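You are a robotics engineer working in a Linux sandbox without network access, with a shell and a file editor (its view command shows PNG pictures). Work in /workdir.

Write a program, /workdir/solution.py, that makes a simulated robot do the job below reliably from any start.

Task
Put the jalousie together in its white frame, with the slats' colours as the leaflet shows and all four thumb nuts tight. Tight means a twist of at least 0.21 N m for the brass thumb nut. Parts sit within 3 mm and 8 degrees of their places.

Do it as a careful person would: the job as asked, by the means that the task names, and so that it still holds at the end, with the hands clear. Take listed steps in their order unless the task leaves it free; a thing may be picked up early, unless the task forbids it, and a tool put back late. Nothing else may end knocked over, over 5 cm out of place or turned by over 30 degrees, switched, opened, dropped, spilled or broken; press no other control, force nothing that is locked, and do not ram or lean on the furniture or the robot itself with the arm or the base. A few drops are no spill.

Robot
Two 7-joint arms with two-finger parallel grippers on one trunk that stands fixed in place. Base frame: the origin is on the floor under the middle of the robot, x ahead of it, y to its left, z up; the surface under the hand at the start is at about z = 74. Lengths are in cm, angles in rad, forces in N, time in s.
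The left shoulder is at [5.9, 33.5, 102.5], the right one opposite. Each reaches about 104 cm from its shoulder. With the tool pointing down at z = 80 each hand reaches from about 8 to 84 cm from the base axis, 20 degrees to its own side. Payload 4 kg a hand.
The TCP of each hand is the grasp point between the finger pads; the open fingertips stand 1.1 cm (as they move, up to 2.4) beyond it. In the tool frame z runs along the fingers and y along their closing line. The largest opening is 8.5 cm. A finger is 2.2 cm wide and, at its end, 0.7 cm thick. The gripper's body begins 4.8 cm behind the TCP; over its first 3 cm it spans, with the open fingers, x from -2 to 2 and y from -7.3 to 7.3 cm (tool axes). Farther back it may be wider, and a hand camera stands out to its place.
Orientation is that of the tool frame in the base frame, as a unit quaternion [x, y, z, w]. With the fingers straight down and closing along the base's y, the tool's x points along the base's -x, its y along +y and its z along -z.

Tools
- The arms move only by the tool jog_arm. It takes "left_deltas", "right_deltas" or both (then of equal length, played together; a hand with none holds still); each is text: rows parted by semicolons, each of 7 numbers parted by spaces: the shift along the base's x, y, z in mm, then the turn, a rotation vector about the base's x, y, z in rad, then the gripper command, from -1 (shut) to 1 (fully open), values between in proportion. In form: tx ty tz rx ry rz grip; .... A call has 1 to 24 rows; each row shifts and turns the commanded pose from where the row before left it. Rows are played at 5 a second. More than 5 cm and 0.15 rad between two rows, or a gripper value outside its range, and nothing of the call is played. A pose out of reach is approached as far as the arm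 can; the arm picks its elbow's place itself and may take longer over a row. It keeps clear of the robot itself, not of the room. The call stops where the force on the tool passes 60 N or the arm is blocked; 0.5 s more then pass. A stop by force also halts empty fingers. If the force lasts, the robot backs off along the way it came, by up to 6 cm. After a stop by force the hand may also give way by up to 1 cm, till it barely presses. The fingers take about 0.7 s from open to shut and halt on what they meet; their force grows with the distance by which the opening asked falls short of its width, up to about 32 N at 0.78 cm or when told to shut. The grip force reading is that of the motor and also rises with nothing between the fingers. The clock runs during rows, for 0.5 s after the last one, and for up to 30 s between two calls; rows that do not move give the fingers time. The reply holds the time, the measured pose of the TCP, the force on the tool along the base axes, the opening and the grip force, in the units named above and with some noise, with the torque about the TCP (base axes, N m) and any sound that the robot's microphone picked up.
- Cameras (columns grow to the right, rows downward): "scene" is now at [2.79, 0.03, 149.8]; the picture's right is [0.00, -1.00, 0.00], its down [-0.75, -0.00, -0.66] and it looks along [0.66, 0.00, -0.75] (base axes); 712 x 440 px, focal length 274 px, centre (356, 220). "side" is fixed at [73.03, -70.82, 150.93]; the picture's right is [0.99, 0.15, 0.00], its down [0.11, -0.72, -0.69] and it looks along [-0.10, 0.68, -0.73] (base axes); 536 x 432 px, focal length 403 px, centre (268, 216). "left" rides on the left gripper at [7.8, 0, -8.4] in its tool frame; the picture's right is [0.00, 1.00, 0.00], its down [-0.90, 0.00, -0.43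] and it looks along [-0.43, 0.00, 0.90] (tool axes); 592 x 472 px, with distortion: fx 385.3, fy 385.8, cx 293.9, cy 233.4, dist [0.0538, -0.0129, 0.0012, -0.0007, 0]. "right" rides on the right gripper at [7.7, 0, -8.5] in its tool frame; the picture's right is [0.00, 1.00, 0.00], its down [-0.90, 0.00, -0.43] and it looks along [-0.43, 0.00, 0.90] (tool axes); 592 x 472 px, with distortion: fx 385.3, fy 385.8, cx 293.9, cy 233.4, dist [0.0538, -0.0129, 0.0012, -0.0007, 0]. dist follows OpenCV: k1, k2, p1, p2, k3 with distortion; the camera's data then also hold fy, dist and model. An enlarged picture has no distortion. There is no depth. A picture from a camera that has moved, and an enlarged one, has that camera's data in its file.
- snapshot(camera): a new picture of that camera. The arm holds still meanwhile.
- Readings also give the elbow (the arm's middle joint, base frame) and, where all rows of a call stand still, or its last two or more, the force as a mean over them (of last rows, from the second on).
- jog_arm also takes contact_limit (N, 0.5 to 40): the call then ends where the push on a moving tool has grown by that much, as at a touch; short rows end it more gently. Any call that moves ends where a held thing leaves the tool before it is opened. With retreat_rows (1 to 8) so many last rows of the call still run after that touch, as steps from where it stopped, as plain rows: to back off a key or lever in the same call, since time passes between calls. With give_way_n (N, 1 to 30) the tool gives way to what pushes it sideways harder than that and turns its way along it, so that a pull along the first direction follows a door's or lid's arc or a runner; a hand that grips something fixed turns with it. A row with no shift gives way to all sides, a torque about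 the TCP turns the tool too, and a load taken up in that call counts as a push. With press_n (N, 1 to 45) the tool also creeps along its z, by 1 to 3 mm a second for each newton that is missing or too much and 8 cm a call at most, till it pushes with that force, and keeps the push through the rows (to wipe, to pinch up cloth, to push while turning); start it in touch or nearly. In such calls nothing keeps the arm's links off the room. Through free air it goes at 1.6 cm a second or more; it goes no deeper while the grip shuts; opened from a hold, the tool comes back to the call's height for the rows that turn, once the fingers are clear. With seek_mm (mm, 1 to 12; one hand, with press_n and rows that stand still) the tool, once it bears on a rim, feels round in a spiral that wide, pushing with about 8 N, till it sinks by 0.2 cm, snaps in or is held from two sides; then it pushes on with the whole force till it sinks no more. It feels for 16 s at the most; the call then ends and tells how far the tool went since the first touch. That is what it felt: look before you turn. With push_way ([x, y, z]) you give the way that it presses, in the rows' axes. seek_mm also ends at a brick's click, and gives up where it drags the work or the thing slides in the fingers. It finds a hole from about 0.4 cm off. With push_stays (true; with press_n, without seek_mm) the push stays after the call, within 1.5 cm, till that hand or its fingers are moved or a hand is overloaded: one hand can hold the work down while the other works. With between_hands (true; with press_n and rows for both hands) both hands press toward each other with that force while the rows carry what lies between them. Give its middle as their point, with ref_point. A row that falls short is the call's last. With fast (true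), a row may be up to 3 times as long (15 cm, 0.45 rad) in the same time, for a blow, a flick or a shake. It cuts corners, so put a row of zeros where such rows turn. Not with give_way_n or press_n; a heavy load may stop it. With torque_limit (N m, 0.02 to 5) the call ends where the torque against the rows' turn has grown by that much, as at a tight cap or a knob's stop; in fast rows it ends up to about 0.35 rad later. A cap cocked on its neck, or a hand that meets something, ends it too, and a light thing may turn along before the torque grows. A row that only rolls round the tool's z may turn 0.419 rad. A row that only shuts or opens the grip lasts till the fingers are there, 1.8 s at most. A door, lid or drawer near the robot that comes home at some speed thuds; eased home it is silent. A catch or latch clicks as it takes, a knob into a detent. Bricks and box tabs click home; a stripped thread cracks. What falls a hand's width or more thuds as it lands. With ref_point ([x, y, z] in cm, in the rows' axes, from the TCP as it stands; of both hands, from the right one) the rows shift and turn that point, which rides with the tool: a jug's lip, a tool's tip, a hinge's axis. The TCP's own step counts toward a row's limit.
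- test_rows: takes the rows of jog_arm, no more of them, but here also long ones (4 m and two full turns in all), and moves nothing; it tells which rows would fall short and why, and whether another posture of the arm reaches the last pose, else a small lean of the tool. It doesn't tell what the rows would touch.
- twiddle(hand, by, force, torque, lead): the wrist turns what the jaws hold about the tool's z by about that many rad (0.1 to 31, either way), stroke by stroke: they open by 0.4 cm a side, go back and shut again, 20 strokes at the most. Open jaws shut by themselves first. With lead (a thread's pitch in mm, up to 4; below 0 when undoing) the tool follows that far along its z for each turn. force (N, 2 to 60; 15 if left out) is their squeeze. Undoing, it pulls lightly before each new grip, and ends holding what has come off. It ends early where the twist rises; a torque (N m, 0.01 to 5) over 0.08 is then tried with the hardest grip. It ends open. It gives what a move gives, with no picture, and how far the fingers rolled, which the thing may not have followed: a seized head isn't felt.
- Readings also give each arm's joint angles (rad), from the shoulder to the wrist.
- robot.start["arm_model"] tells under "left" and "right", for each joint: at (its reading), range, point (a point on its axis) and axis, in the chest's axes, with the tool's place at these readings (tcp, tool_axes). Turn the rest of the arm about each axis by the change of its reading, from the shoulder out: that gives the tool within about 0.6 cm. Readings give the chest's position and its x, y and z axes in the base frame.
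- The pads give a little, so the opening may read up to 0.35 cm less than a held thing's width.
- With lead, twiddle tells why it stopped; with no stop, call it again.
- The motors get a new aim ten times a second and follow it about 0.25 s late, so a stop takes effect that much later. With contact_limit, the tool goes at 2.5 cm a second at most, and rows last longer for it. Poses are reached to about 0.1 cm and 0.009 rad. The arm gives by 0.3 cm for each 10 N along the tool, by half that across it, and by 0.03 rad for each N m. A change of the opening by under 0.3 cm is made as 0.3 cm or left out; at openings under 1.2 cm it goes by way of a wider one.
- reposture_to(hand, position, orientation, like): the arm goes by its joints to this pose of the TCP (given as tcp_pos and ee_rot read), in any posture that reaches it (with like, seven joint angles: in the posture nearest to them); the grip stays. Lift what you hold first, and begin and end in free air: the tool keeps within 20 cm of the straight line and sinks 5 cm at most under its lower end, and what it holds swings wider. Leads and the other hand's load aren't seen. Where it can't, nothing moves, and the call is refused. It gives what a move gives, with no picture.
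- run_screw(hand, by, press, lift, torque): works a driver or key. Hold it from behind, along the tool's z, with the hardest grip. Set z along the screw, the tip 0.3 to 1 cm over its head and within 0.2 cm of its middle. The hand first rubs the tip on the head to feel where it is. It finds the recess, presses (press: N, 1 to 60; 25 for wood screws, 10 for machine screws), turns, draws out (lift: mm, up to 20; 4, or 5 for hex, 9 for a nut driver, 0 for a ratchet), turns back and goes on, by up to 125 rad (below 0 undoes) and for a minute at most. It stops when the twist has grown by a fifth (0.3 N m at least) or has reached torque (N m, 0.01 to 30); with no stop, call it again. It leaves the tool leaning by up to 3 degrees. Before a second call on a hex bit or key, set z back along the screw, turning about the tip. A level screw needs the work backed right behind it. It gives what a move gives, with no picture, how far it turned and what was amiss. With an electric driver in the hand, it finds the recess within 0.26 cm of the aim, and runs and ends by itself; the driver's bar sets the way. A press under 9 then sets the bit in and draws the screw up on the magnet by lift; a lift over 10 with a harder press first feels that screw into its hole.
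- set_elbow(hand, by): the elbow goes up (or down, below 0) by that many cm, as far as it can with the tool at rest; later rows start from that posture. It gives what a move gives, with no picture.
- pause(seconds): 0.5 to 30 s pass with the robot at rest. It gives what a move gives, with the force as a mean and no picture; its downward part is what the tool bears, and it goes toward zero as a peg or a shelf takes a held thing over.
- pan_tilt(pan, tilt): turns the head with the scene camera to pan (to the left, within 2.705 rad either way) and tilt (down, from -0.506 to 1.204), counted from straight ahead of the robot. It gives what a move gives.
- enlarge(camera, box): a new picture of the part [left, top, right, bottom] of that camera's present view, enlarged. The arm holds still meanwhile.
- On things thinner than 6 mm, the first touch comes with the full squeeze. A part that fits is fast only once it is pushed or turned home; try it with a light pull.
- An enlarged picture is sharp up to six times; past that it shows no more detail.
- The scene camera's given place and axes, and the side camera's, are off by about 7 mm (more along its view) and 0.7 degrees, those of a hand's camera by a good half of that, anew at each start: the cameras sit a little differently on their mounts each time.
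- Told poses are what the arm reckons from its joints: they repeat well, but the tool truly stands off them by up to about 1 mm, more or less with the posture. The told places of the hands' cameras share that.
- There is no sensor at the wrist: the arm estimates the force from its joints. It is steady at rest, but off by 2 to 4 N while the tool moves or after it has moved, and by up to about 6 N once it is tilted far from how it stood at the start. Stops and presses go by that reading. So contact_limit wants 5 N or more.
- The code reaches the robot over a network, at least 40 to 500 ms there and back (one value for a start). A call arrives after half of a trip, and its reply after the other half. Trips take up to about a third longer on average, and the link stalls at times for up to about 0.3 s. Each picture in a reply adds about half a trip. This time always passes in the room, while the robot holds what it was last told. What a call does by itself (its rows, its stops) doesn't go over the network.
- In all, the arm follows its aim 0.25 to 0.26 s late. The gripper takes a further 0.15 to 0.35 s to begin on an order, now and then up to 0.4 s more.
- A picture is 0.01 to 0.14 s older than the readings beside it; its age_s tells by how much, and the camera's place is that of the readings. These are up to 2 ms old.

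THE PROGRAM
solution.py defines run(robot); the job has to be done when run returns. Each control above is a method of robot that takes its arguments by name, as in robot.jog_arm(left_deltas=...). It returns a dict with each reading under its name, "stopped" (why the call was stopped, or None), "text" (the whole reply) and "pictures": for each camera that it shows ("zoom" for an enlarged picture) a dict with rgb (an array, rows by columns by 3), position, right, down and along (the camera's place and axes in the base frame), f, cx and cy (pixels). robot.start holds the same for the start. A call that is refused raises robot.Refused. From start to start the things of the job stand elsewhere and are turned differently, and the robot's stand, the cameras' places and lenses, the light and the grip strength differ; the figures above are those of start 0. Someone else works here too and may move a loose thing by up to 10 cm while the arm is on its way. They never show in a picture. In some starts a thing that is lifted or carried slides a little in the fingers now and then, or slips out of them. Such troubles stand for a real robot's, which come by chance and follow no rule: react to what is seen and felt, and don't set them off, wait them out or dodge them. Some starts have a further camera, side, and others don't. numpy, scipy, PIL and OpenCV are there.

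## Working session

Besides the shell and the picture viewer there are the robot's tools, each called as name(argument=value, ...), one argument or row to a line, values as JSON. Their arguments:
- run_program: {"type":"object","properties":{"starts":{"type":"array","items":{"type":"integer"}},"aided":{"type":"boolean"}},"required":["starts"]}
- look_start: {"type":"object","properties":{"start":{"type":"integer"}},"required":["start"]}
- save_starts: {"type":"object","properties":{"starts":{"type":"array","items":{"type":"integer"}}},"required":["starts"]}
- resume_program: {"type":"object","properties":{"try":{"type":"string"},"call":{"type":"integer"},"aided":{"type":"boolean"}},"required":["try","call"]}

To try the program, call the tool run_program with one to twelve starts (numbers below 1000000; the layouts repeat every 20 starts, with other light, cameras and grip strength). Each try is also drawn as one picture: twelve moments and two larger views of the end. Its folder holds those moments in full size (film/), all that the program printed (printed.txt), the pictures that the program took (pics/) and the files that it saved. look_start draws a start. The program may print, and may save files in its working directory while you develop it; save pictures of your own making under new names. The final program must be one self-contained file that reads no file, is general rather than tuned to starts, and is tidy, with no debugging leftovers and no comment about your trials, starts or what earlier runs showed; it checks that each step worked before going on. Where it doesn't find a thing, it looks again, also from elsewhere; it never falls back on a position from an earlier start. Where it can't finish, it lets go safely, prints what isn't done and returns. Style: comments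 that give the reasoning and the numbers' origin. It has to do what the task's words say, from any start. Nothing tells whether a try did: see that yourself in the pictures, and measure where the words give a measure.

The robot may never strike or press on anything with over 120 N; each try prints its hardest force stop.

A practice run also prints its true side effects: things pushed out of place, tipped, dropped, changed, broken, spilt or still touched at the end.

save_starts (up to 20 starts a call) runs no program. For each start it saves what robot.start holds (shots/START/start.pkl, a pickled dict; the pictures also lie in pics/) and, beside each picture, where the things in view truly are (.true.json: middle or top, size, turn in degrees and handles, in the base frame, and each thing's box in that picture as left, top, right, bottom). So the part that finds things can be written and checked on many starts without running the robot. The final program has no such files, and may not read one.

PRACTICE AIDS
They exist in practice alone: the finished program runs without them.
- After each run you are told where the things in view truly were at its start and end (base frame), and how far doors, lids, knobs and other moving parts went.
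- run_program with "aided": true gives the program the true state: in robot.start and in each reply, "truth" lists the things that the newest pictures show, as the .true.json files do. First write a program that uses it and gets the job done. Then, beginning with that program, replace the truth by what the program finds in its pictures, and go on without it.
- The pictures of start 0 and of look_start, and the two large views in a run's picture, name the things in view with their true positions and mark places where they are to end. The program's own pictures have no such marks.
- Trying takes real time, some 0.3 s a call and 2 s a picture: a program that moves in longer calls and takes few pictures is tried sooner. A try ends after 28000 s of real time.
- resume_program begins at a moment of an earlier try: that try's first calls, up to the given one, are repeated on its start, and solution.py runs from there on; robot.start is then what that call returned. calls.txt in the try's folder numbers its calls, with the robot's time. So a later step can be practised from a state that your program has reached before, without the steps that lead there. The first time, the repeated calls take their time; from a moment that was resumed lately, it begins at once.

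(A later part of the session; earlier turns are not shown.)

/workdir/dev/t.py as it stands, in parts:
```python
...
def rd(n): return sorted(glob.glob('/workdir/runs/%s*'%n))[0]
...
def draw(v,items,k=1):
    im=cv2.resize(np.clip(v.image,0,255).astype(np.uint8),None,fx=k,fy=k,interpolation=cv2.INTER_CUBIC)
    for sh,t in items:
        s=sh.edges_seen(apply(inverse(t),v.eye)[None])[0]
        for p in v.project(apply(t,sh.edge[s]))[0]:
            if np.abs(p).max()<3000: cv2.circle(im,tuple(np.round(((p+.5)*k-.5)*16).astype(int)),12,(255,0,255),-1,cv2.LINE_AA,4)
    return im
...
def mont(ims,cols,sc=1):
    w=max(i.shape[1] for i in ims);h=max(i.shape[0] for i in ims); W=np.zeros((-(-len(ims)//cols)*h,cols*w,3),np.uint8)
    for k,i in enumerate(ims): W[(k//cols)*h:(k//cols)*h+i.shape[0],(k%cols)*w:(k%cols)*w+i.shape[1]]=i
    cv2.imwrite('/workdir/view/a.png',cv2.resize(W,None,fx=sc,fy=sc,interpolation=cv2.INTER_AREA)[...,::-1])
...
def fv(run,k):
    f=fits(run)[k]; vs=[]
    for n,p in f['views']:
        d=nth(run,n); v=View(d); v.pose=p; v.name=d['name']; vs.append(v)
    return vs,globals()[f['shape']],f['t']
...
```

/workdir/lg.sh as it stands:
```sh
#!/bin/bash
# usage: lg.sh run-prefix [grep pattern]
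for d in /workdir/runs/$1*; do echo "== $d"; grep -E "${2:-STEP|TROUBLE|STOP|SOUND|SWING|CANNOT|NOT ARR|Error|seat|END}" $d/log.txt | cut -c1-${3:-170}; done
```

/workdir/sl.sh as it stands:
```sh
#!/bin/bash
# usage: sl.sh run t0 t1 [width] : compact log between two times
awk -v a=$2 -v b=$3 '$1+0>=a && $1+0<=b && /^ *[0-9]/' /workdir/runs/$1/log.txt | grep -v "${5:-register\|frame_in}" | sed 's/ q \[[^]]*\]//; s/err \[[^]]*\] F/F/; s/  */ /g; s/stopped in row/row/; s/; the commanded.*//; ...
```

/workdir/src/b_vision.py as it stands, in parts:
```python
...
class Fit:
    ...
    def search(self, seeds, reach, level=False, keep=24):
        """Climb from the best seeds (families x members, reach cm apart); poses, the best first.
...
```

```bash
cd /workdir && sed -n 1,270p src/f_job.py
```

```text
# --------------------------------------------------------------------------------- handling

def tool_for(arm, t):
    """The tool pose that puts the held part at t."""
    return t @ inverse(arm.grasp)


class Handler(Finder):
    """Takes parts, changes the grip on them, and lowers them into their places."""

    def skews(self, part):
        """The angles by which the jaws may come askew. A part in a slot or comb would jam there."""
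        points = apply(part.pose, part.kind.shape.skin)
        captive = min(solid.distance(points).min() for solid in self.fixtures + FRAME.placed(self.frame)) < -0.3
        return (0,) if captive else (0, 14, -14)

    def close_on(self, arm, part, plan):
        """Come in over the part, have a last look, and shut the jaws on it."""
        hold = plan.grip.tool @ plan.skew
        expected = part.pose = part.pose @ plan.flip
        arm.asked = plan.grip.opening
        self.travel(arm, expected @ hold @ back(HOVER))
        found = self.detect(part, [self.snap(arm.name)], grid_of(expected, 0.9, 0.9, 0.3, (0, -6, 6)), 0.3, level=True, expected=expected)
        if found is None:
            part.lose()
            raise Trouble("the %s isn't where it was" % part.kind.name)
        part.pose = part.nearest_flip(found, expected)
        if apart(part.pose, expected)[0] > 0.6 or apart(part.pose, expected)[1] > 8:
            part.sure = False
            raise Trouble("the %s has moved" % part.kind.name)
        part.sure = False
        target = part.pose @ hold @ back(-plan.grip.scrape)
        arm.move(target @ back(2))
        arm.settle(target @ back(2))
        if arm.feel(target, pace=0.35) > 0.25 + plan.grip.scrape:
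            raise Trouble("the fingers met something beside the %s" % part.kind.name)
        arm.jaws(0)
        if not -0.45 < arm.gap - plan.grip.width < 0.45:
            part.lose()
            raise Trouble("the jaws missed the %s" % part.kind.name)
        # The jaws centre the part and square it to their faces; the rest stays as it lay.
        grasp, tips = inverse(arm.pose) @ part.pose, shift(z=fingertip(arm.gap) - 0.5)
        across = grasp[:3, :3] @ plan.grip.tool[:3, 1]
        grasp = tips @ twist(np.r_[0, 0, 0, np.cross(across, (0, 1, 0))]) @ inverse(tips) @ grasp
        grasp[1, 3] = 0
        arm.held, arm.grasp, arm.width, part.pose = part, grasp, arm.gap, None

    def lift(self, arm):
        """Draw the held part up between its neighbours, in the plane of the jaws, until it is free."""
        across, solids = arm.aim[:3, 1], self.solids()
        way = unit(UP - across * across[2])
        for height in (1.2, 1.7, 2.2, 3, 4, 5, 6.5):
            above = moved(arm.aim, height * way)
            if self.room(apply(above @ arm.grasp, arm.held.kind.shape.skin), solids) > 0.9:
                break
        if arm.feel(above, limit=20, pace=0.5) > 0.5:
            part = arm.let_go()
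            arm.jaws(arm.width + 1.2)
            raise Trouble("the %s is stuck" % part.kind.name)

    def take(self, part, plan):
        self.park(self.other(plan.arm))
        self.close_on(plan.arm, part, plan)
        self.lift(plan.arm)

    def release(self, arm, more=1.2):
        part = arm.let_go()
        arm.jaws(arm.width + more)
        arm.move(arm.aim @ back(2), pace=0.7)
        arm.move(arm.aim @ back(HOVER - 3))
        return part

    def set_down(self, arm, rest):
        """Lower the held part until the table bears it, and let go."""
        self.travel(arm, moved(tool_for(arm, rest), 1.3 * UP))
        short = arm.feel(moved(tool_for(arm, rest), -0.15 * UP), limit=6)
        part = self.release(arm)
        # A slat stands as it was put; anything else may have been put down on a tilt, to fall flat.
        part.sure = part.kind is SLAT and abs(rest[2, 2]) > 0.999 and short < 0.5
        if part.sure:
            part.pose = pose((*part.pose[:2, 3], rest[2, 3]), rest[:3, :3])

    def rests(self, part, spots, tilts):
        """Goals on the spots (each with its price), with the part turned from upright by one of the tilts."""
        goals = []
        for (price, spot), yaw, tilt in itertools.product(spots, range(0, 360, 30 if part.kind is NUT else 180), tilts):
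            t = spot @ turn("z", yaw) @ tilt
            lowest = apply(t, part.kind.shape.corners)[:, 2].min()
            goals.append(Goal(price + angle(tilt[:3, 2], tilts[0][:3, 2]) / 9, [moved(t, (self.table - lowest) * UP)]))
        return goals

    def hand_over(self, slat, spots):
        """Take a lying slat by its edges and pass it to the other hand, which takes its faces."""
        rests = self.rests(slat, spots, SLAT_RESTS)
        for (_, spot), giver in itertools.product(spots, sorted(self.arms, key=lambda a: -a.side * slat.pose[1, 3])):
            # Both hands lean 45 degrees to their own sides, with the slat between them over the spot.
            station = pose((*spot[:2, 3] + self.frame[:2, 0], self.table + 6), self.frame[:3, :3]) @ turn("x", 45 * giver.side)
            first = self.plan(slat, slat.pose, [Goal(0, [station @ flip]) for flip in BAR_FLIPS], EDGE_GRIPS,
                              [giver], skews=self.skews(slat))
            if first:
                hand = gripper(first.grip.opening).placed(first.goal.poses[0] @ first.grip.tool)
                if self.plan(slat, station, rests, FACE_GRIPS, [self.other(giver)], hand):
                    break
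        else:
            return None
        self.take(slat, first)
        self.travel(giver, tool_for(giver, first.goal.poses[0]))
        self.gauge(giver)
        slat.pose = giver.pose @ giver.grasp
        second = self.plan(slat, slat.pose, rests, FACE_GRIPS, [self.other(giver)], gripper(first.grip.opening).placed(giver.pose))
        if not second:
            raise Trouble("the other hand can't take the slat")
        self.close_on(second.arm, slat, second)
        giver.held = None
        giver.jaws(first.grip.opening)
        giver.move(giver.aim @ back(HOVER), pace=1.5)
        self.park(giver)
        return second

    def take_aside(self, part, spots):
        """Take the part so that it can be put down on a spot: upright, else nearer to that, else as it lies."""
        def take(grips, tilts):
            plan = self.plan(part, part.pose, self.rests(part, spots, tilts), grips, self.arms, skews=self.skews(part))
            if plan:
                self.take(part, plan)
            return plan

        lying = [tilt_of(part.pose)]
        if part.kind is SLAT:
            return (take(FACE_GRIPS, SLAT_RESTS) or self.hand_over(part, spots)
                    or take(FACE_GRIPS + EDGE_GRIPS, lying @ BAR_FLIPS))
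        if part.kind is BATTEN:
            return take(BATTEN_GRIPS + SIDE_GRIPS, BATTEN_RESTS) or take(BATTEN_GRIPS + SIDE_GRIPS, lying @ BAR_FLIPS)
        return (take(ANY_NUT_GRIPS, NUT_RESTS) or (part.pose[2, 2] < -0.4 and take(ANY_NUT_GRIPS, NUT_SIDE_RESTS))
                or take(ANY_NUT_GRIPS, lying @ NUT.flips))

    def fetch(self, part, goals, grips, arms):
        """Get the part into a hand that can bring it to a goal, by way of the table if need be."""
        for _ in range(5):
            self.locate(part)
            plan = self.plan(part, part.pose, goals, grips, arms)
            if plan:
                self.take(part, plan)
                return plan
            halfway = (part.pose[:3, 3] + goals[0].poses[0][:3, 3]) / 2
            onward = [(self.plan(part, t, goals, grips, arms), t) for t in itertools.islice(self.spots(part, halfway), 10)]
            spots = sorted([(plan.cost + 0.2 * rank, t) for rank, (plan, t) in enumerate(onward) if plan],
                           key=lambda spot: spot[0])[:3]
            if not spots:
                raise Trouble("there is no free spot to change the grip on the " + part.kind.name)
            plan = self.take_aside(part, spots)
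            if not plan:
                part.sure, part.blocked = False, part.blocked + 1
                raise Trouble("the %s lies where no grip fits" % part.kind.name)
            self.set_down(plan.arm, plan.goal.poses[0])
        raise Trouble("the %s doesn't come to lie right" % part.kind.name)

    def gauge(self, arm):
        """Measure the held part anew: it may have slid, though only along the jaws' faces.

        Returns the drift: the motion from where the frame is booked to where this arm now finds it.
        """
        part, guess = arm.held, arm.pose @ arm.grasp
        views = [self.snap(arm.name)]
        if part.kind is not NUT:    # the hand's camera sees one end of a bar only; the hand hides a nut from the head
            views.append(self.zoom(guess[:3, 3], part.kind.shape.corners.max() + 6))
        reckoned = views[0].pose
        fit = self.fit(part, [self.register(view, part.kind.shape.placed(guess)) for view in views])
        drift = reckoned @ inverse(views[0].pose)
        tool = inverse(drift) @ arm.pose
        found = fit.in_jaws(tool, arm.grasp)
        if fit.quality(found)[0] < 0.5:
            raise Trouble("the %s can't be made out in the hand" % part.kind.name)
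        arm.grasp = inverse(tool) @ found
        return drift

    def lower_in(self, arm, start, stages, offsets):
        """Feel the held part into its place, from the pose start just over it.

        stages: its further poses, each with how far short of it the part may stop. When it is caught,
        it is drawn back and tried again with the next of the offsets (in the frame's x and y).
        """
        def tool(t, offset=(0, 0)):
            return drift @ tool_for(arm, moved(t, self.frame[:3, :2] @ offset))

        drift, goal = np.eye(4), stages[-1][0]
        out = unit(start[:3, 3] - goal[:3, 3])
        self.travel(arm, tool(moved(start, 1.3 * out)))
        for offset in offsets:
            drift = self.gauge(arm)
            hand = apply(tool(goal), gripper(round(arm.width, 1)).skin)
            if arm.strain(tool(goal)) > 8 or self.room(hand, self.solids()) <= 0:
                raise Trouble("the %s has slid too far in the fingers" % arm.held.kind.name)
            arm.settle(tool(start, offset))
            if all(arm.feel(tool(t, offset)) < short for t, short in stages):
                return
            arm.feel(tool(moved(start, 0.6 * out), offset), limit=15, pace=0.5)
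        raise Trouble("the %s doesn't go in" % arm.held.kind.name)

    def check_seat(self, arm, part, seat):
        """Measure a bar that has been let go over its seat; tells by how much its worst corner is off."""
        views = [self.snap(arm.name), self.zoom(seat[:3, 3], part.kind.shape.corners.max() + 8)]
        part.pose = None
        views = [self.register(view, part.kind.shape.placed(seat)) for view in views]
        # In its guides a bar can only hang too high, at one end or both.
        hangs = [[seat @ shift(z=z) @ turn("y", a) for z in np.arange(0, 3.3, 0.15)] for a in np.arange(-14, 15)]
        part.pose = self.best_of(part, views, np.array(hangs), (0.02, 0.02, 0.2, 0.1, 1.5, 0.1))
        part.sure = part.pose is not None
        if not part.sure:
            part.last_place = seat[:3, 3]
            raise Trouble("the %s isn't to be seen in its place" % part.kind.name)
        corners = np.linalg.norm(apply(part.pose, part.kind.shape.corners) - apply(seat, part.kind.shape.corners), axis=1)
        return max(apart(part.pose, seat)[0], corners.max() - 0.15)

    def push_home(self, arm, part, seat):
        """Press a bar that hangs in its guides down with the shut fingertips, toward its higher end.

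        Tells how far over its place the bar then stands there, by touch.
        """
        half, _, top = part.kind.shape.corners.max(0)
        local, out = inverse(seat) @ part.pose, seat[:3, 2]
        along = np.clip(local[2, 0] * 30, -0.6, 0.6) * half
        hands = [attitude(yaw, lean, roll) @ back(fingertip(0))
                 for yaw in (0, 180) for lean in (15, 30, 45) for roll in (0, 12, -12)]
        tools = np.array([[seat @ shift(along, 0, top - apply(t, gripper(0).corners)[:, 2].min()) @ t] for t in hands])
        best = self.cheapest(arm, tools, np.zeros(len(tools)), Grip(None, 0, 0), self.solids(part), 30)[1]
        if best is None:
            raise Trouble("the %s can't be pushed home" % part.kind.name)
        above = moved(tools[best, 0], (local[2, 3] + along * local[2, 0] + 1.5) * out)
        arm.jaws(0)
        self.travel(arm, above)
        short = arm.feel(moved(tools[best, 0], -0.2 * out), limit=10, pace=0.3)
        arm.move(above, above @ back(4))
        arm.jaws(WIDE / 2)
        return short - 0.2

    def put_aside(self, arm):
        """Put the held part on a free spot, upright if the grip allows it."""
        part = arm.held
        self.lift(arm)
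        spots = list(enumerate(itertools.islice(self.spots(part, arm.pose[:3, 3]), 3)))
        tilts = np.array([np.eye(4), turn("x", 90), tilt_of(arm.pose @ arm.grasp)])[:, None] @ part.kind.flips
        goals = self.rests(part, spots, tilts.reshape(-1, 4, 4))
        if goals:
            poses, costs = np.array([goal.poses for goal in goals]), np.abs([goal.poses[0][2, 2] for goal in goals])
            best = self.cheapest(arm, tool_for(arm, poses), 10 * (1 - costs), Grip(None, arm.width, arm.width + 1.2), self.solids(), 30)[1]
            if best is not None:
                self.set_down(arm, poses[best, 0])

    def stand_down(self):
        """Put down whatever is held, and take both arms away."""
        for arm in self.arms:
            if arm.held:
                try:
                    self.put_aside(arm)
                except Trouble as why:
                    print("while putting a part aside:", why)
            if arm.held:        # no spot: lower it onto whatever is under it
                arm.feel(moved(arm.pose, (self.table + 2 - arm.pose[2, 3]) * UP), pace=0.3)
                self.release(arm)
            elif arm.asked < arm.gap - 0.1:
                arm.jaws(arm.gap + 1.2)
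            if arm.pose[2, 3] < self.table + 12:
                arm.play(trace([arm.aim, arm.aim @ back(4)], 1.0))
            self.park(arm)


# ---------------------------------------------------------------------------------- the job
```

```bash
cd /workdir && sed -n 271,520p src/f_job.py
```

```text
TIGHT = 0.21        # N m, as the task asks
NUT_WIDTH = 2.52    # the jaws' gap when they lie square on a nut
PITCH = 0.125       # the studs' thread
NUT_SEAT = 1.9      # a tight nut's middle over the frame: the batten and half of itself
NUT_START = 0.6     # a nut drops this far over a stud before the thread bites


class Job(Handler):
    """The leaflet's steps. Each can be run again after a trouble, from wherever the parts then are."""

    def __init__(self, robot):
        super().__init__(robot)
        self.colours = None

    def get_ready(self):
        for arm in self.arms:
            arm.move(pose(arm.home[:3, 3], arm.aim[:3, :3]))
            arm.swing_to(arm.home)
        self.calibrate()
        self.map_table()
        self.colours = self.read_leaflet()
        for part in self.slats + self.battens:
            part.lose()
        self.find_stock(self.battens, ON_TRAY, TRAY)
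        self.find_stock(self.slats, IN_RACK, RACK)

    def next_part(self, parts, place):
        """Go on with one that went astray, else take the nearest; one that is hemmed in waits."""
        return min((part for part in parts if not part.fitted), key=lambda part: (
            part.blocked, part.sure, 0 if part.pose is None else np.linalg.norm(part.pose[:3, 3] - place)))

    def fit_bar(self, part, seat, guides, put_in):
        """Bring a slat or batten to its seat, unless it already hangs in its guides (so many cm long); see it home."""
        def guided():
            corners = part.kind.shape.corners
            off = apply(inverse(seat) @ part.nearest_flip(part.pose, seat), corners) - corners
            return np.abs(off[:, 1]).max() < 0.35 and abs(off[:, 0].mean()) < 0.35 and off[:, 2].max() < guides

        self.locate(part)
        if guided():
            arm = self.right
            self.look(arm, seat[:3, 3], 22)
        else:
            arm = put_in()
        felt = np.inf
        for _ in range(4):
            # The task allows 3 mm. Pictures and touch are each good to 1 mm, now and then to 2.
            seen = self.check_seat(arm, part, seat)
            if seen < 0.22 or (seen < 0.45 and felt < 0.2):
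                part.fitted = True
                return
            if not guided():
                break
            felt = self.push_home(arm, part, seat)
        raise Trouble("the %s isn't home" % part.kind.name)

    def fit_slat(self, index):
        mouth = self.frame @ shift(y=SLOT_MOUTHS[index]) @ turn("x", SLOT_LEAN)
        slat = self.next_part([slat for slat in self.slats if slat.colour == self.colours[index]], mouth[:3, 3])

        def entered(depth, along=0.0, dip=0):
            return mouth @ shift(along, 0, -depth) @ turn("y", dip) @ shift(z=2)

        def put_in():
            # The slots are 2.6 mm longer than a slat, less than the cameras can vouch for. So its far corner
            # dips in first, well short of the end, and is slid up to it: then the near corner is sure to clear.
            # 1.5 cm in, its weight takes it home. Only the right hand can lean the slots' way.
            arm = self.fetch(slat, [Goal(0, [entered(1.5)])], SLOT_GRIPS, [self.right]).arm
            stages = [(entered(0, -0.22, 4), 0.35), (entered(0, 0.15, 4), 0.5), (entered(1.5, 0.11), 0.2)]
            # The aim is a little to the right: from there the slanted push slides it in.
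            self.lower_in(arm, entered(-1.1, -0.22, 4), stages, [(0, y) for y in (-0.03, -0.1, 0.04, -0.17, 0.11)])
            self.release(arm, 0.65)
            return arm

        self.fit_bar(slat, mouth @ shift(z=-2.39), 3.5, put_in)

    def fit_batten(self, side):
        seat = self.frame @ shift(side * STUD_X, 0, 0.5) @ turn("z", 90)
        self.spot_nuts()        # they may lie in the fingers' way
        batten = self.next_part(self.battens, seat[:3, 3])

        def put_in():
            # Where the far studs are out of an upright hand's reach, the batten comes rolled toward the robot.
            # It then goes only 6 mm onto them, as its holes allow, and falls level when it is let go.
            depths = {0: 1.6, 4: 1.0, 8: 0.6, 11: 0.55}
            goals = [Goal(roll / 3, [self.frame @ shift(side * STUD_X, 0, STUD_TOP - depth + 0.3) @ turn("y", -roll)
                                     @ turn("z", yaw) @ shift(z=0.2)]) for roll, depth in depths.items() for yaw in (90, -90)]
            plan = self.fetch(batten, goals, BATTEN_GRIPS, self.arms)
            goal = plan.goal.poses[0]
            depth = self.frame[2, 3] + STUD_TOP + 0.5 - goal[2, 3]
            self.lower_in(plan.arm, moved(goal, (depth + 0.5) * UP), [(goal, depth - 0.38)],
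                          [(0, 0), (0.1, 0), (-0.1, 0), (0, 0.1), (0, -0.1)])
            self.release(plan.arm)
            return plan.arm

        self.fit_bar(batten, seat, STUD_TOP - 0.5, put_in)

    def fit_nut(self, x, y):
        stud = self.frame @ shift(x * STUD_X, y * STUD_Y, STUD_TOP)
        self.spot_nuts()
        nut = self.next_part([nut for nut in self.nuts if nut.pose is not None and not nut.fitted] or self.nuts, stud[:3, 3])
        self.locate(nut)

        def strokes(t, yaws):
            """The wrist turns 120 degrees at a time where it has the room, else 60."""
            return [Goal((120 - size) / 40, [t @ turn("z", yaw - share * size) for share in (0, 0.5, 1)])
                    for size in (120, 60) for yaw in yaws]

        local = inverse(stud) @ nut.pose
        if np.hypot(*local[:2, 3]) < 0.3 and local[2, 3] < 0.6 and local[2, 2] > 0.93:     # on the stud already
            nut.pose = upright(nut.pose)
            plan = self.plan(nut, nut.pose, strokes(nut.pose, range(0, 360, 60)), WRENCH_GRIPS, self.arms)
            if not plan:
                raise Trouble("no grip fits the nut on its stud")
            plan = plan._replace(flip=inverse(nut.pose) @ plan.goal.poses[0], skew=np.eye(4))
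            self.park(self.other(plan.arm))
            self.close_on(plan.arm, nut, plan)
        else:
            plan = self.fetch(nut, strokes(stud @ shift(z=0.9 - NUT_START), range(0, 360, 15)), WRENCH_GRIPS, self.arms)
            around = [(0, 0)] + [(r * np.cos(a), r * np.sin(a)) for r in (0.13, 0.25) for a in np.arange(4) * np.pi / 2 + 6 * r]
            goal = plan.goal.poses[0]
            self.lower_in(plan.arm, goal @ shift(z=NUT_START + 0.5), [(goal @ shift(z=-0.1), 0.38)], around)
        self.screw(plan.arm, round(apart(plan.goal.poses[0], plan.goal.poses[2])[1]))
        seat = self.frame @ shift(x * STUD_X, y * STUD_Y, NUT_SEAT)
        views = [self.snap(plan.arm.name)]
        self.park(plan.arm)
        views.append(self.zoom(seat[:3, 3] - 5 * y * self.frame[:3, 1], 15))
        nut.lose()
        views = [self.register(view, NUT.shape.placed(seat)) for view in views]
        heights = [[seat @ shift(z=z) @ turn("z", spin) for z in np.arange(-0.2, 1.3, 0.1)] for spin in range(0, 60, 4)]
        nut.pose = self.best_of(nut, views, np.array(heights), (0.05, 0.05, 0.2, 0.5, 0.5, 5))
        if nut.pose is None or nut.pose[2, 3] - seat[2, 3] > 0.28:
            raise Trouble("the nut isn't down on the batten")
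        nut.fitted = nut.sure = True

    def screw(self, arm, stroke):
        """Run the gripped nut down its stud, stroke by stroke, and pull it tight.

        A nut that bears pries the jaws apart. Asked to shut 2 mm under its width, they yield at about
        0.3 N m, which spares the thread; at their full force they yield at about 0.55 N m.
        """
        nut = arm.let_go()
        axis, nut.sure = pose(nut.pose[:3, 3]), False
        # The stud has drawn the hand onto its axis. The push from above stays, for the thread to bite.
        hold = inverse(axis) @ pose((*arm.pose[:2, 3], arm.aim[2, 3]), arm.aim[:3, :3])
        travel = max(0, axis[2, 3] - self.frame[2, 3] - NUT_SEAT)
        light, opening = NUT_WIDTH - 0.22, NUT_WIDTH + 1.2      # open, they are 4 mm clear of the corners
        turned, twists = 0, []

        def wind(by, squeeze):
            """Turn the nut on, following the thread down; at each stroke's end the hand takes a new grip."""
            nonlocal turned
            rows, end = [(arm.aim, squeeze)] * (squeeze != arm.asked), turned + by
            while turned < end:
                began = turned // stroke * stroke
                turned = min(end, turned + 8.58, began + stroke)        # a row may turn 8.59 degrees
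                level = axis @ shift(z=-min(travel, turned / 360 * PITCH))
                rows.append((level @ turn("z", began - turned) @ hold, squeeze))
                if turned == began + stroke:
                    rows += [(level @ turn("z", a) @ hold, opening) for a in np.linspace(-stroke, 0, stroke // 60 * 7 + 1)]
                    rows.append((level @ hold, squeeze))
            if not arm.play(*zip(*rows), give=1.0):
                raise Trouble("the wrist can't turn the nut")
            if not NUT_WIDTH - 0.15 < arm.gap < 3.0:
                raise Trouble("the nut has left its stud")

        def twist_felt():
            arm.play([arm.aim] * 3, give=1.0)
            lever = (arm.pose[:3, 3] - axis[:3, 3]) / 100
            return arm.reading("torque")[2] + np.cross(lever, arm.reading("ft_force"))[2]

        def pull_tight():
            for _ in range(12):         # on, till the jaws lie square on the nut again
                if arm.gap < NUT_WIDTH + 0.06:
                    break
                wind(6, light)
            least = WIDE
            for _ in range(12):
                wind(2.5, 0)
                least = min(least, arm.gap)
                if arm.gap > least + 0.06:
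                    # The reading drifts, so the twist is what goes when the jaws open. One such
                    # measure is good to 0.12 N m.
                    gripped = twist_felt()
                    arm.jaws(opening)
                    twists.append(gripped - twist_felt())
                    return np.mean(twists[-3:]) > TIGHT + 0.12 / np.sqrt(len(twists[-3:]))
            return False

        while turned < (travel / PITCH + 3) * 360:
            for _ in range(4):
                wind(80, light)     # not by whole sixths, after which pried jaws would have shut again unnoticed
                if arm.gap > NUT_WIDTH + 0.08 and pull_tight():
                    arm.aim = arm.pose
                    return arm.move(arm.aim @ back(2), arm.raised(arm.aim @ back(HOVER - 1), 0), pace=1.0)
            # Steps of 0.03 mm a row get lost, and the hand would ride up the nut: set it right once a turn.
            place = arm.aim
            arm.jaws(opening)
            arm.aim = arm.pose
            arm.play([place], give=1.0)
        raise Trouble("the nut turns without getting tight")

    def stages(self):
        """The leaflet's order of work. Within a stage the order is free."""
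        ends, sides = ((1, "far"), (-1, "near")), ((1, "left"), (-1, "right"))
        return [[("finding the kit", self.get_ready)],
                [("slat %d" % (index + 1), functools.partial(self.fit_slat, index)) for index in range(8)],
                [("the %s batten" % end, functools.partial(self.fit_batten, x)) for x, end in ends],
                [("the %s %s nut" % (end, side), functools.partial(self.fit_nut, x, y)) for x, end in ends for y, side in sides]]

    def attempt(self, name, action):
        """Do one step, with a fresh look after each trouble; tells whether it got done."""
        for _ in range(5):
            try:
                action()
                return True
            except (Trouble, self.link.robot.Refused) as why:
                print("%s: %s" % (name, why))
            try:
                if self.bare is not None:
                    self.stand_down()
                    self.map_table()
            except (Trouble, self.link.robot.Refused) as why:
                print("while making room:", why)
        return False


def run(robot):
    job = Job(robot)
    undone = []
    for stage in job.stages():
        # A step that fails gets another round after the others of its stage, whose parts may be in its way.
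        for _ in range(0 if undone else 3):
            stage = [step for step in stage if not job.attempt(*step)]
        undone += [name for name, _ in stage]
    if job.bare is not None:
        job.attempt("taking the hands away", job.stand_down)
    print("Not done: " + ", ".join(undone) if undone else "The jalousie is together.")
```

```bash
cd /workdir && ./lg.sh 018 "STEP|TROUBLE|STOP.*(60|block)|INJECT|SWING|CANNOT|NOT ARR|Error|seat|END" 130 | grep -v "STEP" | head -150
```

```text
== /workdir/runs/018_start21
 142.4   seat off 0.10
 163.7   INJECT slat left row 4 [49.59 24.9  79.6 ][ 1.3 -0.5 -0.1]
 167.2 TROUBLE a slat slipped out of the left hand
 229.7   seat off 0.09
 244.6   INJECT slat right row 5 [64.37  5.36 84.67][12.5  1.1  0.7]
 249.7 TROUBLE a slat slipped out of the right hand
 262.6 TROUBLE the slat lies where no grip fits
 312.2   seat off 0.07
 364.3   INJECT slat right row 7 [48.4  -4.11 80.3 ][22.6 -7.7 27.3]
 368.6 TROUBLE a slat slipped out of the right hand
 437.2 TROUBLE a slat slipped out of the left hand
 536.6   seat off 0.12
 559.1   INJECT slat left row 17 [49.13  0.94 82.27][ -0.8   2.7 -69.4]
 567.0 TROUBLE a slat slipped out of the left hand
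 627.2   seat off 0.07
 699.2   seat off 0.10
 711.7 TROUBLE the slat lies where no grip fits
 730.0 TROUBLE the slat lies where no grip fits
 749.6 TROUBLE the slat lies where no grip fits
 784.1 TROUBLE the slat lies where no grip fits
 806.6 TROUBLE the slat lies where no grip fits
 832.3   INJECT slat left row 7 [48.28 30.36 78.6 ][  0.2  -0.1 -13.4]
 836.4 TROUBLE a slat slipped out of the left hand
 934.5   seat off 0.08
 934.5 END call 499
== /workdir/runs/018_start28
 115.3   INJECT slat left row 1 [57.57 23.57 82.31][-0.2 -0.6 -0.1]
 119.7 TROUBLE a slat slipped out of the left hand
 132.6 TROUBLE the slat lies where no grip fits
 216.7   seat off 0.10
 238.4   INJECT slat left row 2 [49.16 34.45 79.55][0.5 0.3 0.1]
 241.9 TROUBLE a slat slipped out of the left hand
 307.6 TROUBLE a slat slipped out of the right hand
 348.0   NOT ARRIVED right [44.   15.51 80.21][179.3 -31.7  90. ] [43.47 15.77 80.24][179.9 -30.   90.2] [ 0.27  0.97 -0.74  1.66 
 348.0 TROUBLE the right arm stopped short (None)
 419.5   seat off 0.11
 442.4   INJECT slat left row 11 [43.1  22.43 78.55][ -0.1  -0.4 -41.4]
 447.5 TROUBLE a slat slipped out of the left hand
 513.0   seat off 0.10
 566.2   INJECT slat right row 17 [56.16 -0.78 81.88][35.1  3.3  2.3]
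 572.3 TROUBLE a slat slipped out of the right hand
 616.8 TROUBLE a slat slipped out of the left hand
 743.9   seat off 0.08
 827.7   seat off 0.07
 848.5   INJECT slat left row 9 [41.37 36.91 80.8 ][ 0.6  0.5 -4. ]
 857.5 TROUBLE a slat slipped out of the left hand
 939.7   seat off 0.08
1001.1   INJECT slat right row 11 [42.56 12.99 77.59][  0.7   2.1 -83.2]
1005.9 TROUBLE a slat slipped out of the right hand
1117.4   seat off 0.08
1138.7   INJECT slat left row 1 [52.93 42.55 78.9 ][ 0.5 -0.1 -0.2]
1141.7 TROUBLE a slat slipped out of the left hand
1177.3 TROUBLE a slat slipped out of the left hand
1260.0   seat off 0.08
1260.0 END call 650
== /workdir/runs/018_start29
 125.2 TROUBLE a slat slipped out of the right hand
 192.2   seat off 0.07
 215.3   INJECT slat left row 2 [60.32 19.47 79.62][ 0.1 -0.5  0.1]
 218.7 TROUBLE a slat slipped out of the left hand
 286.1   seat off 0.10
 302.0   INJECT slat right row 14 [ 69.05 -18.45  83.6 ][35.1  3.3  2.5]
 308.9 TROUBLE a slat slipped out of the right hand
 430.8   seat off 0.10
 452.3   INJECT slat left row 16 [53.62 14.83 77.62][ -0.8   2.1 -76.1]
 458.4 TROUBLE a slat slipped out of the left hand
 485.9 TROUBLE the slat isn't where it was
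 631.8   seat off 0.10
 669.7   seat off 0.07
 746.2   seat off 0.09
 782.9   seat off 0.07
 839.4   INJECT slat right row 1 [ 54.32 -10.13  78.07][ 0.8 -2.4 83.4]
 843.2 TROUBLE a slat slipped out of the right hand
 901.2   seat off 0.10
 901.2 END call 463
== /workdir/runs/018_start31
 135.8   INJECT slat left row 21 [58.55 -5.43 82.28][ -0.   0. -90.]
 145.2 TROUBLE a slat slipped out of the left hand
 289.6   seat off 0.07
 353.2   INJECT slat right row 3 [58.47  1.38 78.96][ 9.6 -6.2 54.8]
 357.3 TROUBLE a slat slipped out of the right hand
 482.2   seat off 0.12
 509.0   INJECT slat left row 6 [57.75 14.17 79.47][ 0.5  0.3 -7. ]
 514.3 TROUBLE a slat slipped out of the left hand
 593.2   seat off 0.07
 620.6   INJECT slat left row 3 [61.49 27.11 78.85][0.7 0.3 0.3]
 624.7 TROUBLE a slat slipped out of the left hand
 755.2   seat off 0.08
 847.8   seat off 0.07
 873.4   INJECT slat left row 4 [58.86 29.84 79.5 ][-0.3  0.6 -0.2]
 878.1 TROUBLE a slat slipped out of the left hand
 977.7   seat off 0.07
1041.9   INJECT slat right row 11 [58.71 -2.89 81.16][28.8 -1.9 14.2]
1047.8 TROUBLE a slat slipped out of the right hand
1174.9   seat off 0.07
1240.5   INJECT slat right row 3 [58.32 -8.19 78.79][ 9.2 -5.6 54.9]
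1244.5 TROUBLE a slat slipped out of the right hand
1385.7   seat off 0.09
1385.7 END call 616
```

```bash
cd /workdir && cat dev/t.py; ls runs/018_start21 runs/018_start21/film; ls dev
```

```text
import pickle,time,sys,json,glob,os
for f in ('a_geom','b_vision','c_arm','d_bench','e_find','f_job'): exec(open('/workdir/src/%s.py'%f).read())
np.set_printoptions(precision=2,suppress=True,linewidth=170)
def rd(n): return sorted(glob.glob('/workdir/runs/%s*'%n))[0]
def pic(run,name):
    p=glob.glob(rd(run)+'/pics/%s*.png'%name)[0]; d=json.load(open(p[:-4]+'.json')); d['rgb']=cv2.imread(p)[...,::-1].copy(); return d
def draw(v,items,k=1):
    im=cv2.resize(np.clip(v.image,0,255).astype(np.uint8),None,fx=k,fy=k,interpolation=cv2.INTER_CUBIC)
    for sh,t in items:
        s=sh.edges_seen(apply(inverse(t),v.eye)[None])[0]
        for p in v.project(apply(t,sh.edge[s]))[0]:
            if np.abs(p).max()<3000: cv2.circle(im,tuple(np.round(((p+.5)*k-.5)*16).astype(int)),12,(255,0,255),-1,cv2.LINE_AA,4)
    return im
def crop(v,items,p,r,size=300):
    c=v.project(np.array(p,float))[0]; n=r*v.scale(np.array(p,float)); k=size/(2*n)
    M=np.array([[k,0,size/2-k*c[0]],[0,k,size/2-k*c[1]]]); im=cv2.warpAffine(np.clip(v.image,0,255).astype(np.uint8),M,(size,size),flags=cv2.INTER_CUBIC)
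    for sh,t in items:
        s=sh.edges_seen(apply(inverse(t),v.eye)[None])[0]
        for q in v.project(apply(t,sh.edge[s]))[0]:
            if np.abs(q).max()<3000: cv2.circle(im,tuple(np.round((M@np.r_[q,1])*16).astype(int)),14,(255,0,255),-1,cv2.LINE_AA,4)
    return im
def mont(ims,cols,sc=1):
    w=max(i.shape[1] for i in ims);h=max(i.shape[0] for i in ims); W=np.zeros((-(-len(ims)//cols)*h,cols*w,3),np.uint8)
    for k,i in enumerate(ims): W[(k//cols)*h:(k//cols)*h+i.shape[0],(k%cols)*w:(k%cols)*w+i.shape[1]]=i
    cv2.imwrite('/workdir/view/a.png',cv2.resize(W,None,fx=sc,fy=sc,interpolation=cv2.INTER_AREA)[...,::-1])
def pics(run,names,cols=2,sc=1): mont([pic(run,n)['rgb'] for n in names],cols,sc)
def show(t): return None if t is None else np.r_[t[:3,3],Rotation.from_matrix(t[:3,:3]).as_euler('xyz',degrees=True)]
def rect(v,x0,x1,y0,y1,z,s):
    X,Y=np.meshgrid(np.arange(x1,x0,-1/s),np.arange(y1,y0,-1/s),indexing='ij'); uv=v.project(np.stack([X,Y,0*X+z],-1))[0].astype(np.float32)
    return np.clip(cv2.remap(v.image,uv[...,0],uv[...,1],cv2.INTER_LINEAR),0,255).astype(np.uint8)
_P={}
def nth(run,n):
    if run not in _P: _P[run]=sorted([p for p in glob.glob(rd(run)+'/pics/*.png') if not os.path.basename(p).startswith('000_')],key=lambda p:int(os.path.basename(p).split('_')[0]))
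    p=_P[run][n-1]; d=json.load(open(p[:-4]+'.json')); d['rgb']=cv2.imread(p)[...,::-1].copy(); d['name']=os.path.basename(p); return d
_F={}
def fits(run):
    if run not in _F: _F[run]=pickle.load(open(rd(run)+'/fits.pkl','rb'))
    return _F[run]
def fv(run,k):
    f=fits(run)[k]; vs=[]
    for n,p in f['views']:
        d=nth(run,n); v=View(d); v.pose=p; v.name=d['name']; vs.append(v)
    return vs,globals()[f['shape']],f['t']
def state(run,name='end'):
    def dec(o):
        if isinstance(o,list): return [dec(x) for x in o]
        if isinstance(o,dict) and '_t' in o:
            x=object.__new__(globals()[o.pop('_t')]); x.__dict__.update(o)
            if isinstance(x,Part): x.kind={'slat':SLAT,'batten':BATTEN,'nut':NUT}[x.kind]
            if isinstance(x,View): x.image=x.image.astype(np.float32)
            return x
        if isinstance(o,dict): return {k:dec(v) for k,v in o.items()}
        return o
    d=dec(pickle.load(open(rd(run)+'/%s.pkl'%name,'rb'))); j=object.__new__(Job); j.__dict__.update(d['st']); j.link=object.__new__(Link); j.link.last=d['last']
    j.arms=[]
    for a in d['arms']: x=object.__new__(Arm); x.__dict__.update(a); x.link=j.link; j.arms.append(x)
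    j.left,j.right=j.arms; return j
def showfit(run,ks,k=1,cols=2):
    ims=[]
    for i in ks:
        vs,sh,t=fv(run,i); ims+=[draw(v,[(sh,t)],k) for v in vs]
    mont(ims,cols)
runs/018_start21:
calls.txt
end.pkl
film
film.png
fits.pkl
log.txt
pics
printed.txt
s00.pkl
s01.pkl
s02.pkl
s03.pkl
s04.pkl
s05.pkl
s06.pkl
s07.pkl
s08.pkl
solution.py

runs/018_start21/film:
00_0s.png
01_44s.png
02_94s.png
03_140s.png
04_199s.png
05_293s.png
06_399s.png
07_574s.png
08_673s.png
09_743s.png
10_842s.png
11_941s.png
c1.py
cal.pkl
e1.py
e2.py
e3.py
e4.py
e5.py
e6.py
ed.py
l1.py
m1.py
m2.py
m3.py
m4.py
m_start1.npy
m_start1b.npy
p1.py
p2.py
p3.py
q1.py
q10.py
q2.py
q3.py
q4.py
q5.py
q6.py
q7.py
q8.py
q9.py
r1.py
st.py
t.py
t1.py
t2.py
t3.py
t4.py
vis.py
wrap.py
xlib.py
```

```bash
cd /workdir && ./sl.sh 018_start21 240 312 170; echo; ./sl.sh 018_start21 699 752 170; echo; ./sl.sh 018_start28 305 365 260
```

```text
 241.0 feel right short -0.06 F [-2.9 -0.3 -2.3] 
 242.4 held right gap 0.61 34.5 TRUE [65.5, 16.5, 76.8] yaw -90.0 tilt 0 err [-0. 0.01 -0.22]
 244.6 feel right short -0.02 F [-1. 1.1 -2.1] TRUE [65.5, 16.6, 79.8] yaw -90.0 tilt 1 err [-0. -0.02 -0.19]
 244.6 INJECT slat right row 5 [64.37 5.36 84.67][12.5 1.1 0.7]
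 249.7 TROUBLE a slat slipped out of the right hand
 256.1 frame [64.03 -5.37 78.27][-0. -0. 0.3] (68, [39], [0.95, 0.99])
 256.1 blobs slat 41 [[63.0, 10.0, 76.0]]
 262.6 detect slat [64.42 10.28 75.04][43.1 -0.7 -0.1] (69, [42, 43], [0.68, 1.0]) 6.8s TRUE [64.4, 10.2, 75.2] yaw 90.0 tilt 118 err [0.02 0.08 -0.16]
 262.6 plan slat [64.4 10.3 75. ] 0.0s None
 262.6 plan slat [64.4 10.3 75. ] 0.3s None
 262.6 plan slat [64.4 10.3 75. ] 0.2s None
 262.6 plan slat [64.4 10.3 75. ] 0.1s None
 262.6 plan slat [64.4 10.3 75. ] 0.2s None
 262.6 plan slat [64.4 10.3 75. ] 0.1s None
 262.6 plan slat [64.4 10.3 75. ] 0.2s None
 262.6 plan slat [64.4 10.3 75. ] 0.1s None
 262.6 plan slat [64.4 10.3 75. ] 0.6s None
 262.6 TROUBLE the slat lies where no grip fits
 277.2 frame [64.03 -5.37 78.27][-0. -0. 0.3] (70, [44], [0.96, 0.99])
 277.2 plan slat [65.5 19.2 76.6] 0.0s right cost 8.8 w 0.6 grip [-0.54 0. 3.15][-0. -25. -0.] skew 0 goal [64.06 -11.05 78.68][35. -0. 0.3]
 282.8 detect slat [65.48 19.26 76.6 ][-0.3 -0. -0.1] (71, [46], [1.0, 1.0]) 0.2s TRUE [65.5, 19.1, 76.8] yaw -90.0 tilt 0 err [-0.02 0.16 -0.2 ]
 289.4 feel right short 0.06 F [-0.2 -1.2 0.4] 
 290.6 held right gap 0.61 34.3 TRUE [65.5, 19.1, 76.8] yaw -90.0 tilt 1 err [-0.02 0.07 -0.2 ]
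 292.6 feel right short -0.06 F [-2.3 -0.6 -1.3] TRUE [65.3, 19.3, 79.8] yaw -90.0 tilt 1 err [0.04 0.01 -0.22]
 298.7 gauge [0.02 0.03 0.09 -0.84 0.35 -0.24] (74, [47, 48], [0.93, 1.0]) TRUE [64.0, -13.5, 82.1] yaw -90.0 tilt 35 err [-0.04 0.14 -0.05]
 304.8 feel right short 0.04 F [-1.4 -1.3 -2.2] TRUE [64.1, -12.0, 79.9] yaw -89.0 tilt 36 err [-0.02 0.1 -0.02]
 306.0 feel right short 0.09 F [-3. -1.5 -1. ] TRUE [64.3, -12.0, 79.8] yaw -89.0 tilt 36 err [-0.02 0.13 -0.02]
 308.4 feel right short 0.05 F [-5.2 -1.1 -2.5] TRUE [64.1, -11.2, 78.7] yaw -89.0 tilt 36 err [0.04 0.14 -0.03]

 699.2 best_of slat [64.12 -1.46 76.21][34.9 0.1 0. ] (115, [90, 91], [0.77, 1.0]) 0.3s TRUE [64.2, -1.6, 76.3] yaw 90.0 tilt 35 err [-0.08 0.14 -0.09]
 699.2 seat off 0.10
 699.2 STEP 7 slat 7 call 378
 711.7 detect slat [64.4 10.23 74.92][58.9 0.1 -0.2] (116, [92, 93], [0.93, 1.0]) 3.0s TRUE [64.4, 10.2, 75.2] yaw 90.0 tilt 118 err [0. 0.03 -0.28]
 711.7 plan slat [64.4 10.2 74.9] 0.0s None
 711.7 plan slat [64.4 10.2 74.9] 0.3s None
 711.7 plan slat [64.4 10.2 74.9] 0.3s None
 711.7 plan slat [64.4 10.2 74.9] 0.1s None
 711.7 plan slat [64.4 10.2 74.9] 0.3s None
 711.7 plan slat [64.4 10.2 74.9] 0.1s None
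 711.7 plan slat [64.4 10.2 74.9] 0.3s None
 711.7 plan slat [64.4 10.2 74.9] 0.1s None
 711.7 plan slat [64.4 10.2 74.9] 0.6s None
 711.7 TROUBLE the slat lies where no grip fits
 723.2 frame [64.11 -5.5 78.27][-0. -0. -0.1] (117, [94], [0.96, 0.98])
 730.0 detect slat [64.39 10.2 75. ][48.7 -2.5 -0.1] (118, [96, 97], [0.63, 1.0]) 4.2s TRUE [64.4, 10.2, 75.2] yaw 90.0 tilt 118 err [-0.01 0. -0.2 ]
 730.0 plan slat [64.4 10.2 75. ] 0.0s None
 730.0 plan slat [64.4 10.2 75. ] 0.3s None
 730.0 plan slat [64.4 10.2 75. ] 0.3s None
 730.0 plan slat [64.4 10.2 75. ] 0.1s None
 730.0 plan slat [64.4 10.2 75. ] 0.2s None
 730.0 plan slat [64.4 10.2 75. ] 0.1s None
 730.0 plan slat [64.4 10.2 75. ] 0.3s None
 730.0 plan slat [64.4 10.2 75. ] 0.1s None
 730.0 plan slat [64.4 10.2 75. ] 1.0s None
 730.0 TROUBLE the slat lies where no grip fits
 743.0 frame [64.11 -5.5 78.27][-0. -0. -0.1] (119, [98], [0.96, 0.98])
 749.6 detect slat [64.43 10.25 74.92][62.4 0.1 -0.3] (120, [100, 101], [0.9, 1.0]) 3.4s TRUE [64.4, 10.2, 75.2] yaw 90.0 tilt 118 err [0.03 0.05 -0.28]
 749.6 plan slat [64.4 10.3 74.9] 0.0s None
 749.6 plan slat [64.4 10.3 74.9] 0.3s None
 749.6 plan slat [64.4 10.3 74.9] 0.2s None
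 749.6 plan slat [64.4 10.3 74.9] 0.1s None
 749.6 plan slat [64.4 10.3 74.9] 0.2s None
 749.6 plan slat [64.4 10.3 74.9] 0.1s None
 749.6 plan slat [64.4 10.3 74.9] 0.2s None
 749.6 plan slat [64.4 10.3 74.9] 0.1s None
 749.6 plan slat [64.4 10.3 74.9] 0.6s None
 749.6 TROUBLE the slat lies where no grip fits

 307.6 STOP row 9 (right hand): the held thing left the tool
 307.6 TROUBLE a slat slipped out of the right hand
 315.3 frame [59.02 4.46 78.29][-0. -0. 0.2] (64, [42], [0.97, 0.98])
 315.3 blobs slat 44 [[43.0, 3.0, 76.0]]
 322.6 detect slat [44.2 3.96 75.13][57.9 -0.1 50.2] (65, [45, 46], [0.96, 1.0]) 5.7s TRUE [44.2, 4.0, 75.2] yaw 140.0 tilt 59 err [-0. -0.04 -0.07]
 322.6 plan slat [44.2 4. 75.1] 0.0s None
 322.6 plan slat [44.2 4. 75.1] 0.3s right cost 16.8 w 0.6 grip [-4.64 0. 3.11][-0. -30. 0.] skew 14 goal [43.46 20.4 76.01][-0. 0. 90.2]
 331.9 detect slat [44.15 4.09 75.13][58.6 -0.1 50.2] (66, [47], [0.99, 0.99]) 0.5s TRUE [44.2, 4.0, 75.2] yaw 140.0 tilt 59 err [-0.05 0.09 -0.07]
 339.2 feel right short -0.05 F [-0.8 1. -1.1] 
 340.7 held right gap 0.73 41.8 TRUE [44.2, 4.1, 75.4] yaw 137.0 tilt 51 err [-0.01 -0.08 -0.28]
 344.4 feel right short 0.29 F [-5.5 0.4 -0.4] TRUE [45.9, -0.1, 78.1] yaw 129.0 tilt 54 err [1.3 0.01 0.75]
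 348.0 NOT ARRIVED right [44. 15.51 80.21][179.3 -31.7 90. ] [43.47 15.77 80.24][179.9 -30. 90.2] [0.27 0.97 -0.74 1.66 0.53 0.32 0.45] 'time_s: 348.0\nleft_tcp_pos: [32.0, 57.97, 99.97]\nleft_ee_rot: [1.0, -0.001, 0.0, 0.0]\nleft_ft_force: [-0.1, -0.5, -0.2]\
 348.0 TROUBLE the right arm stopped short (None)
 350.2 feel right short 0.10 F [0.1 -1.4 -0.6] TRUE [44.0, 19.9, 77.9] yaw 180.0 tilt 8 err [0.02 0.37 0.57]
 354.1 STOP row 5 (right hand): touch
 354.1 feel right short 1.29 F [-0.5 1. -0.7] TRUE [45.3, 32.1, 76.9] yaw -180.0 tilt 8 err [0.06 0.32 0.36]
```

```bash
cd /workdir && cat > dev/tmp.py <<'E'
exec(open('/workdir/dev/t.py').read())
import re
L=[l for l in open(rd('018_start21')+'/log.txt') if 'detect slat' in l and 699<float(l.split()[0])<732]
ims=[]
for l in L[:1]:
    k=int(re.search(r'\((\d+), \[',l).group(1)); vs,sh,t=fv('018_start21',k)
    ims+=[draw(v,[(sh,t)]) for v in vs]
mont(ims,2)
E
python3 dev/tmp.py
```

```text
(no output)
```

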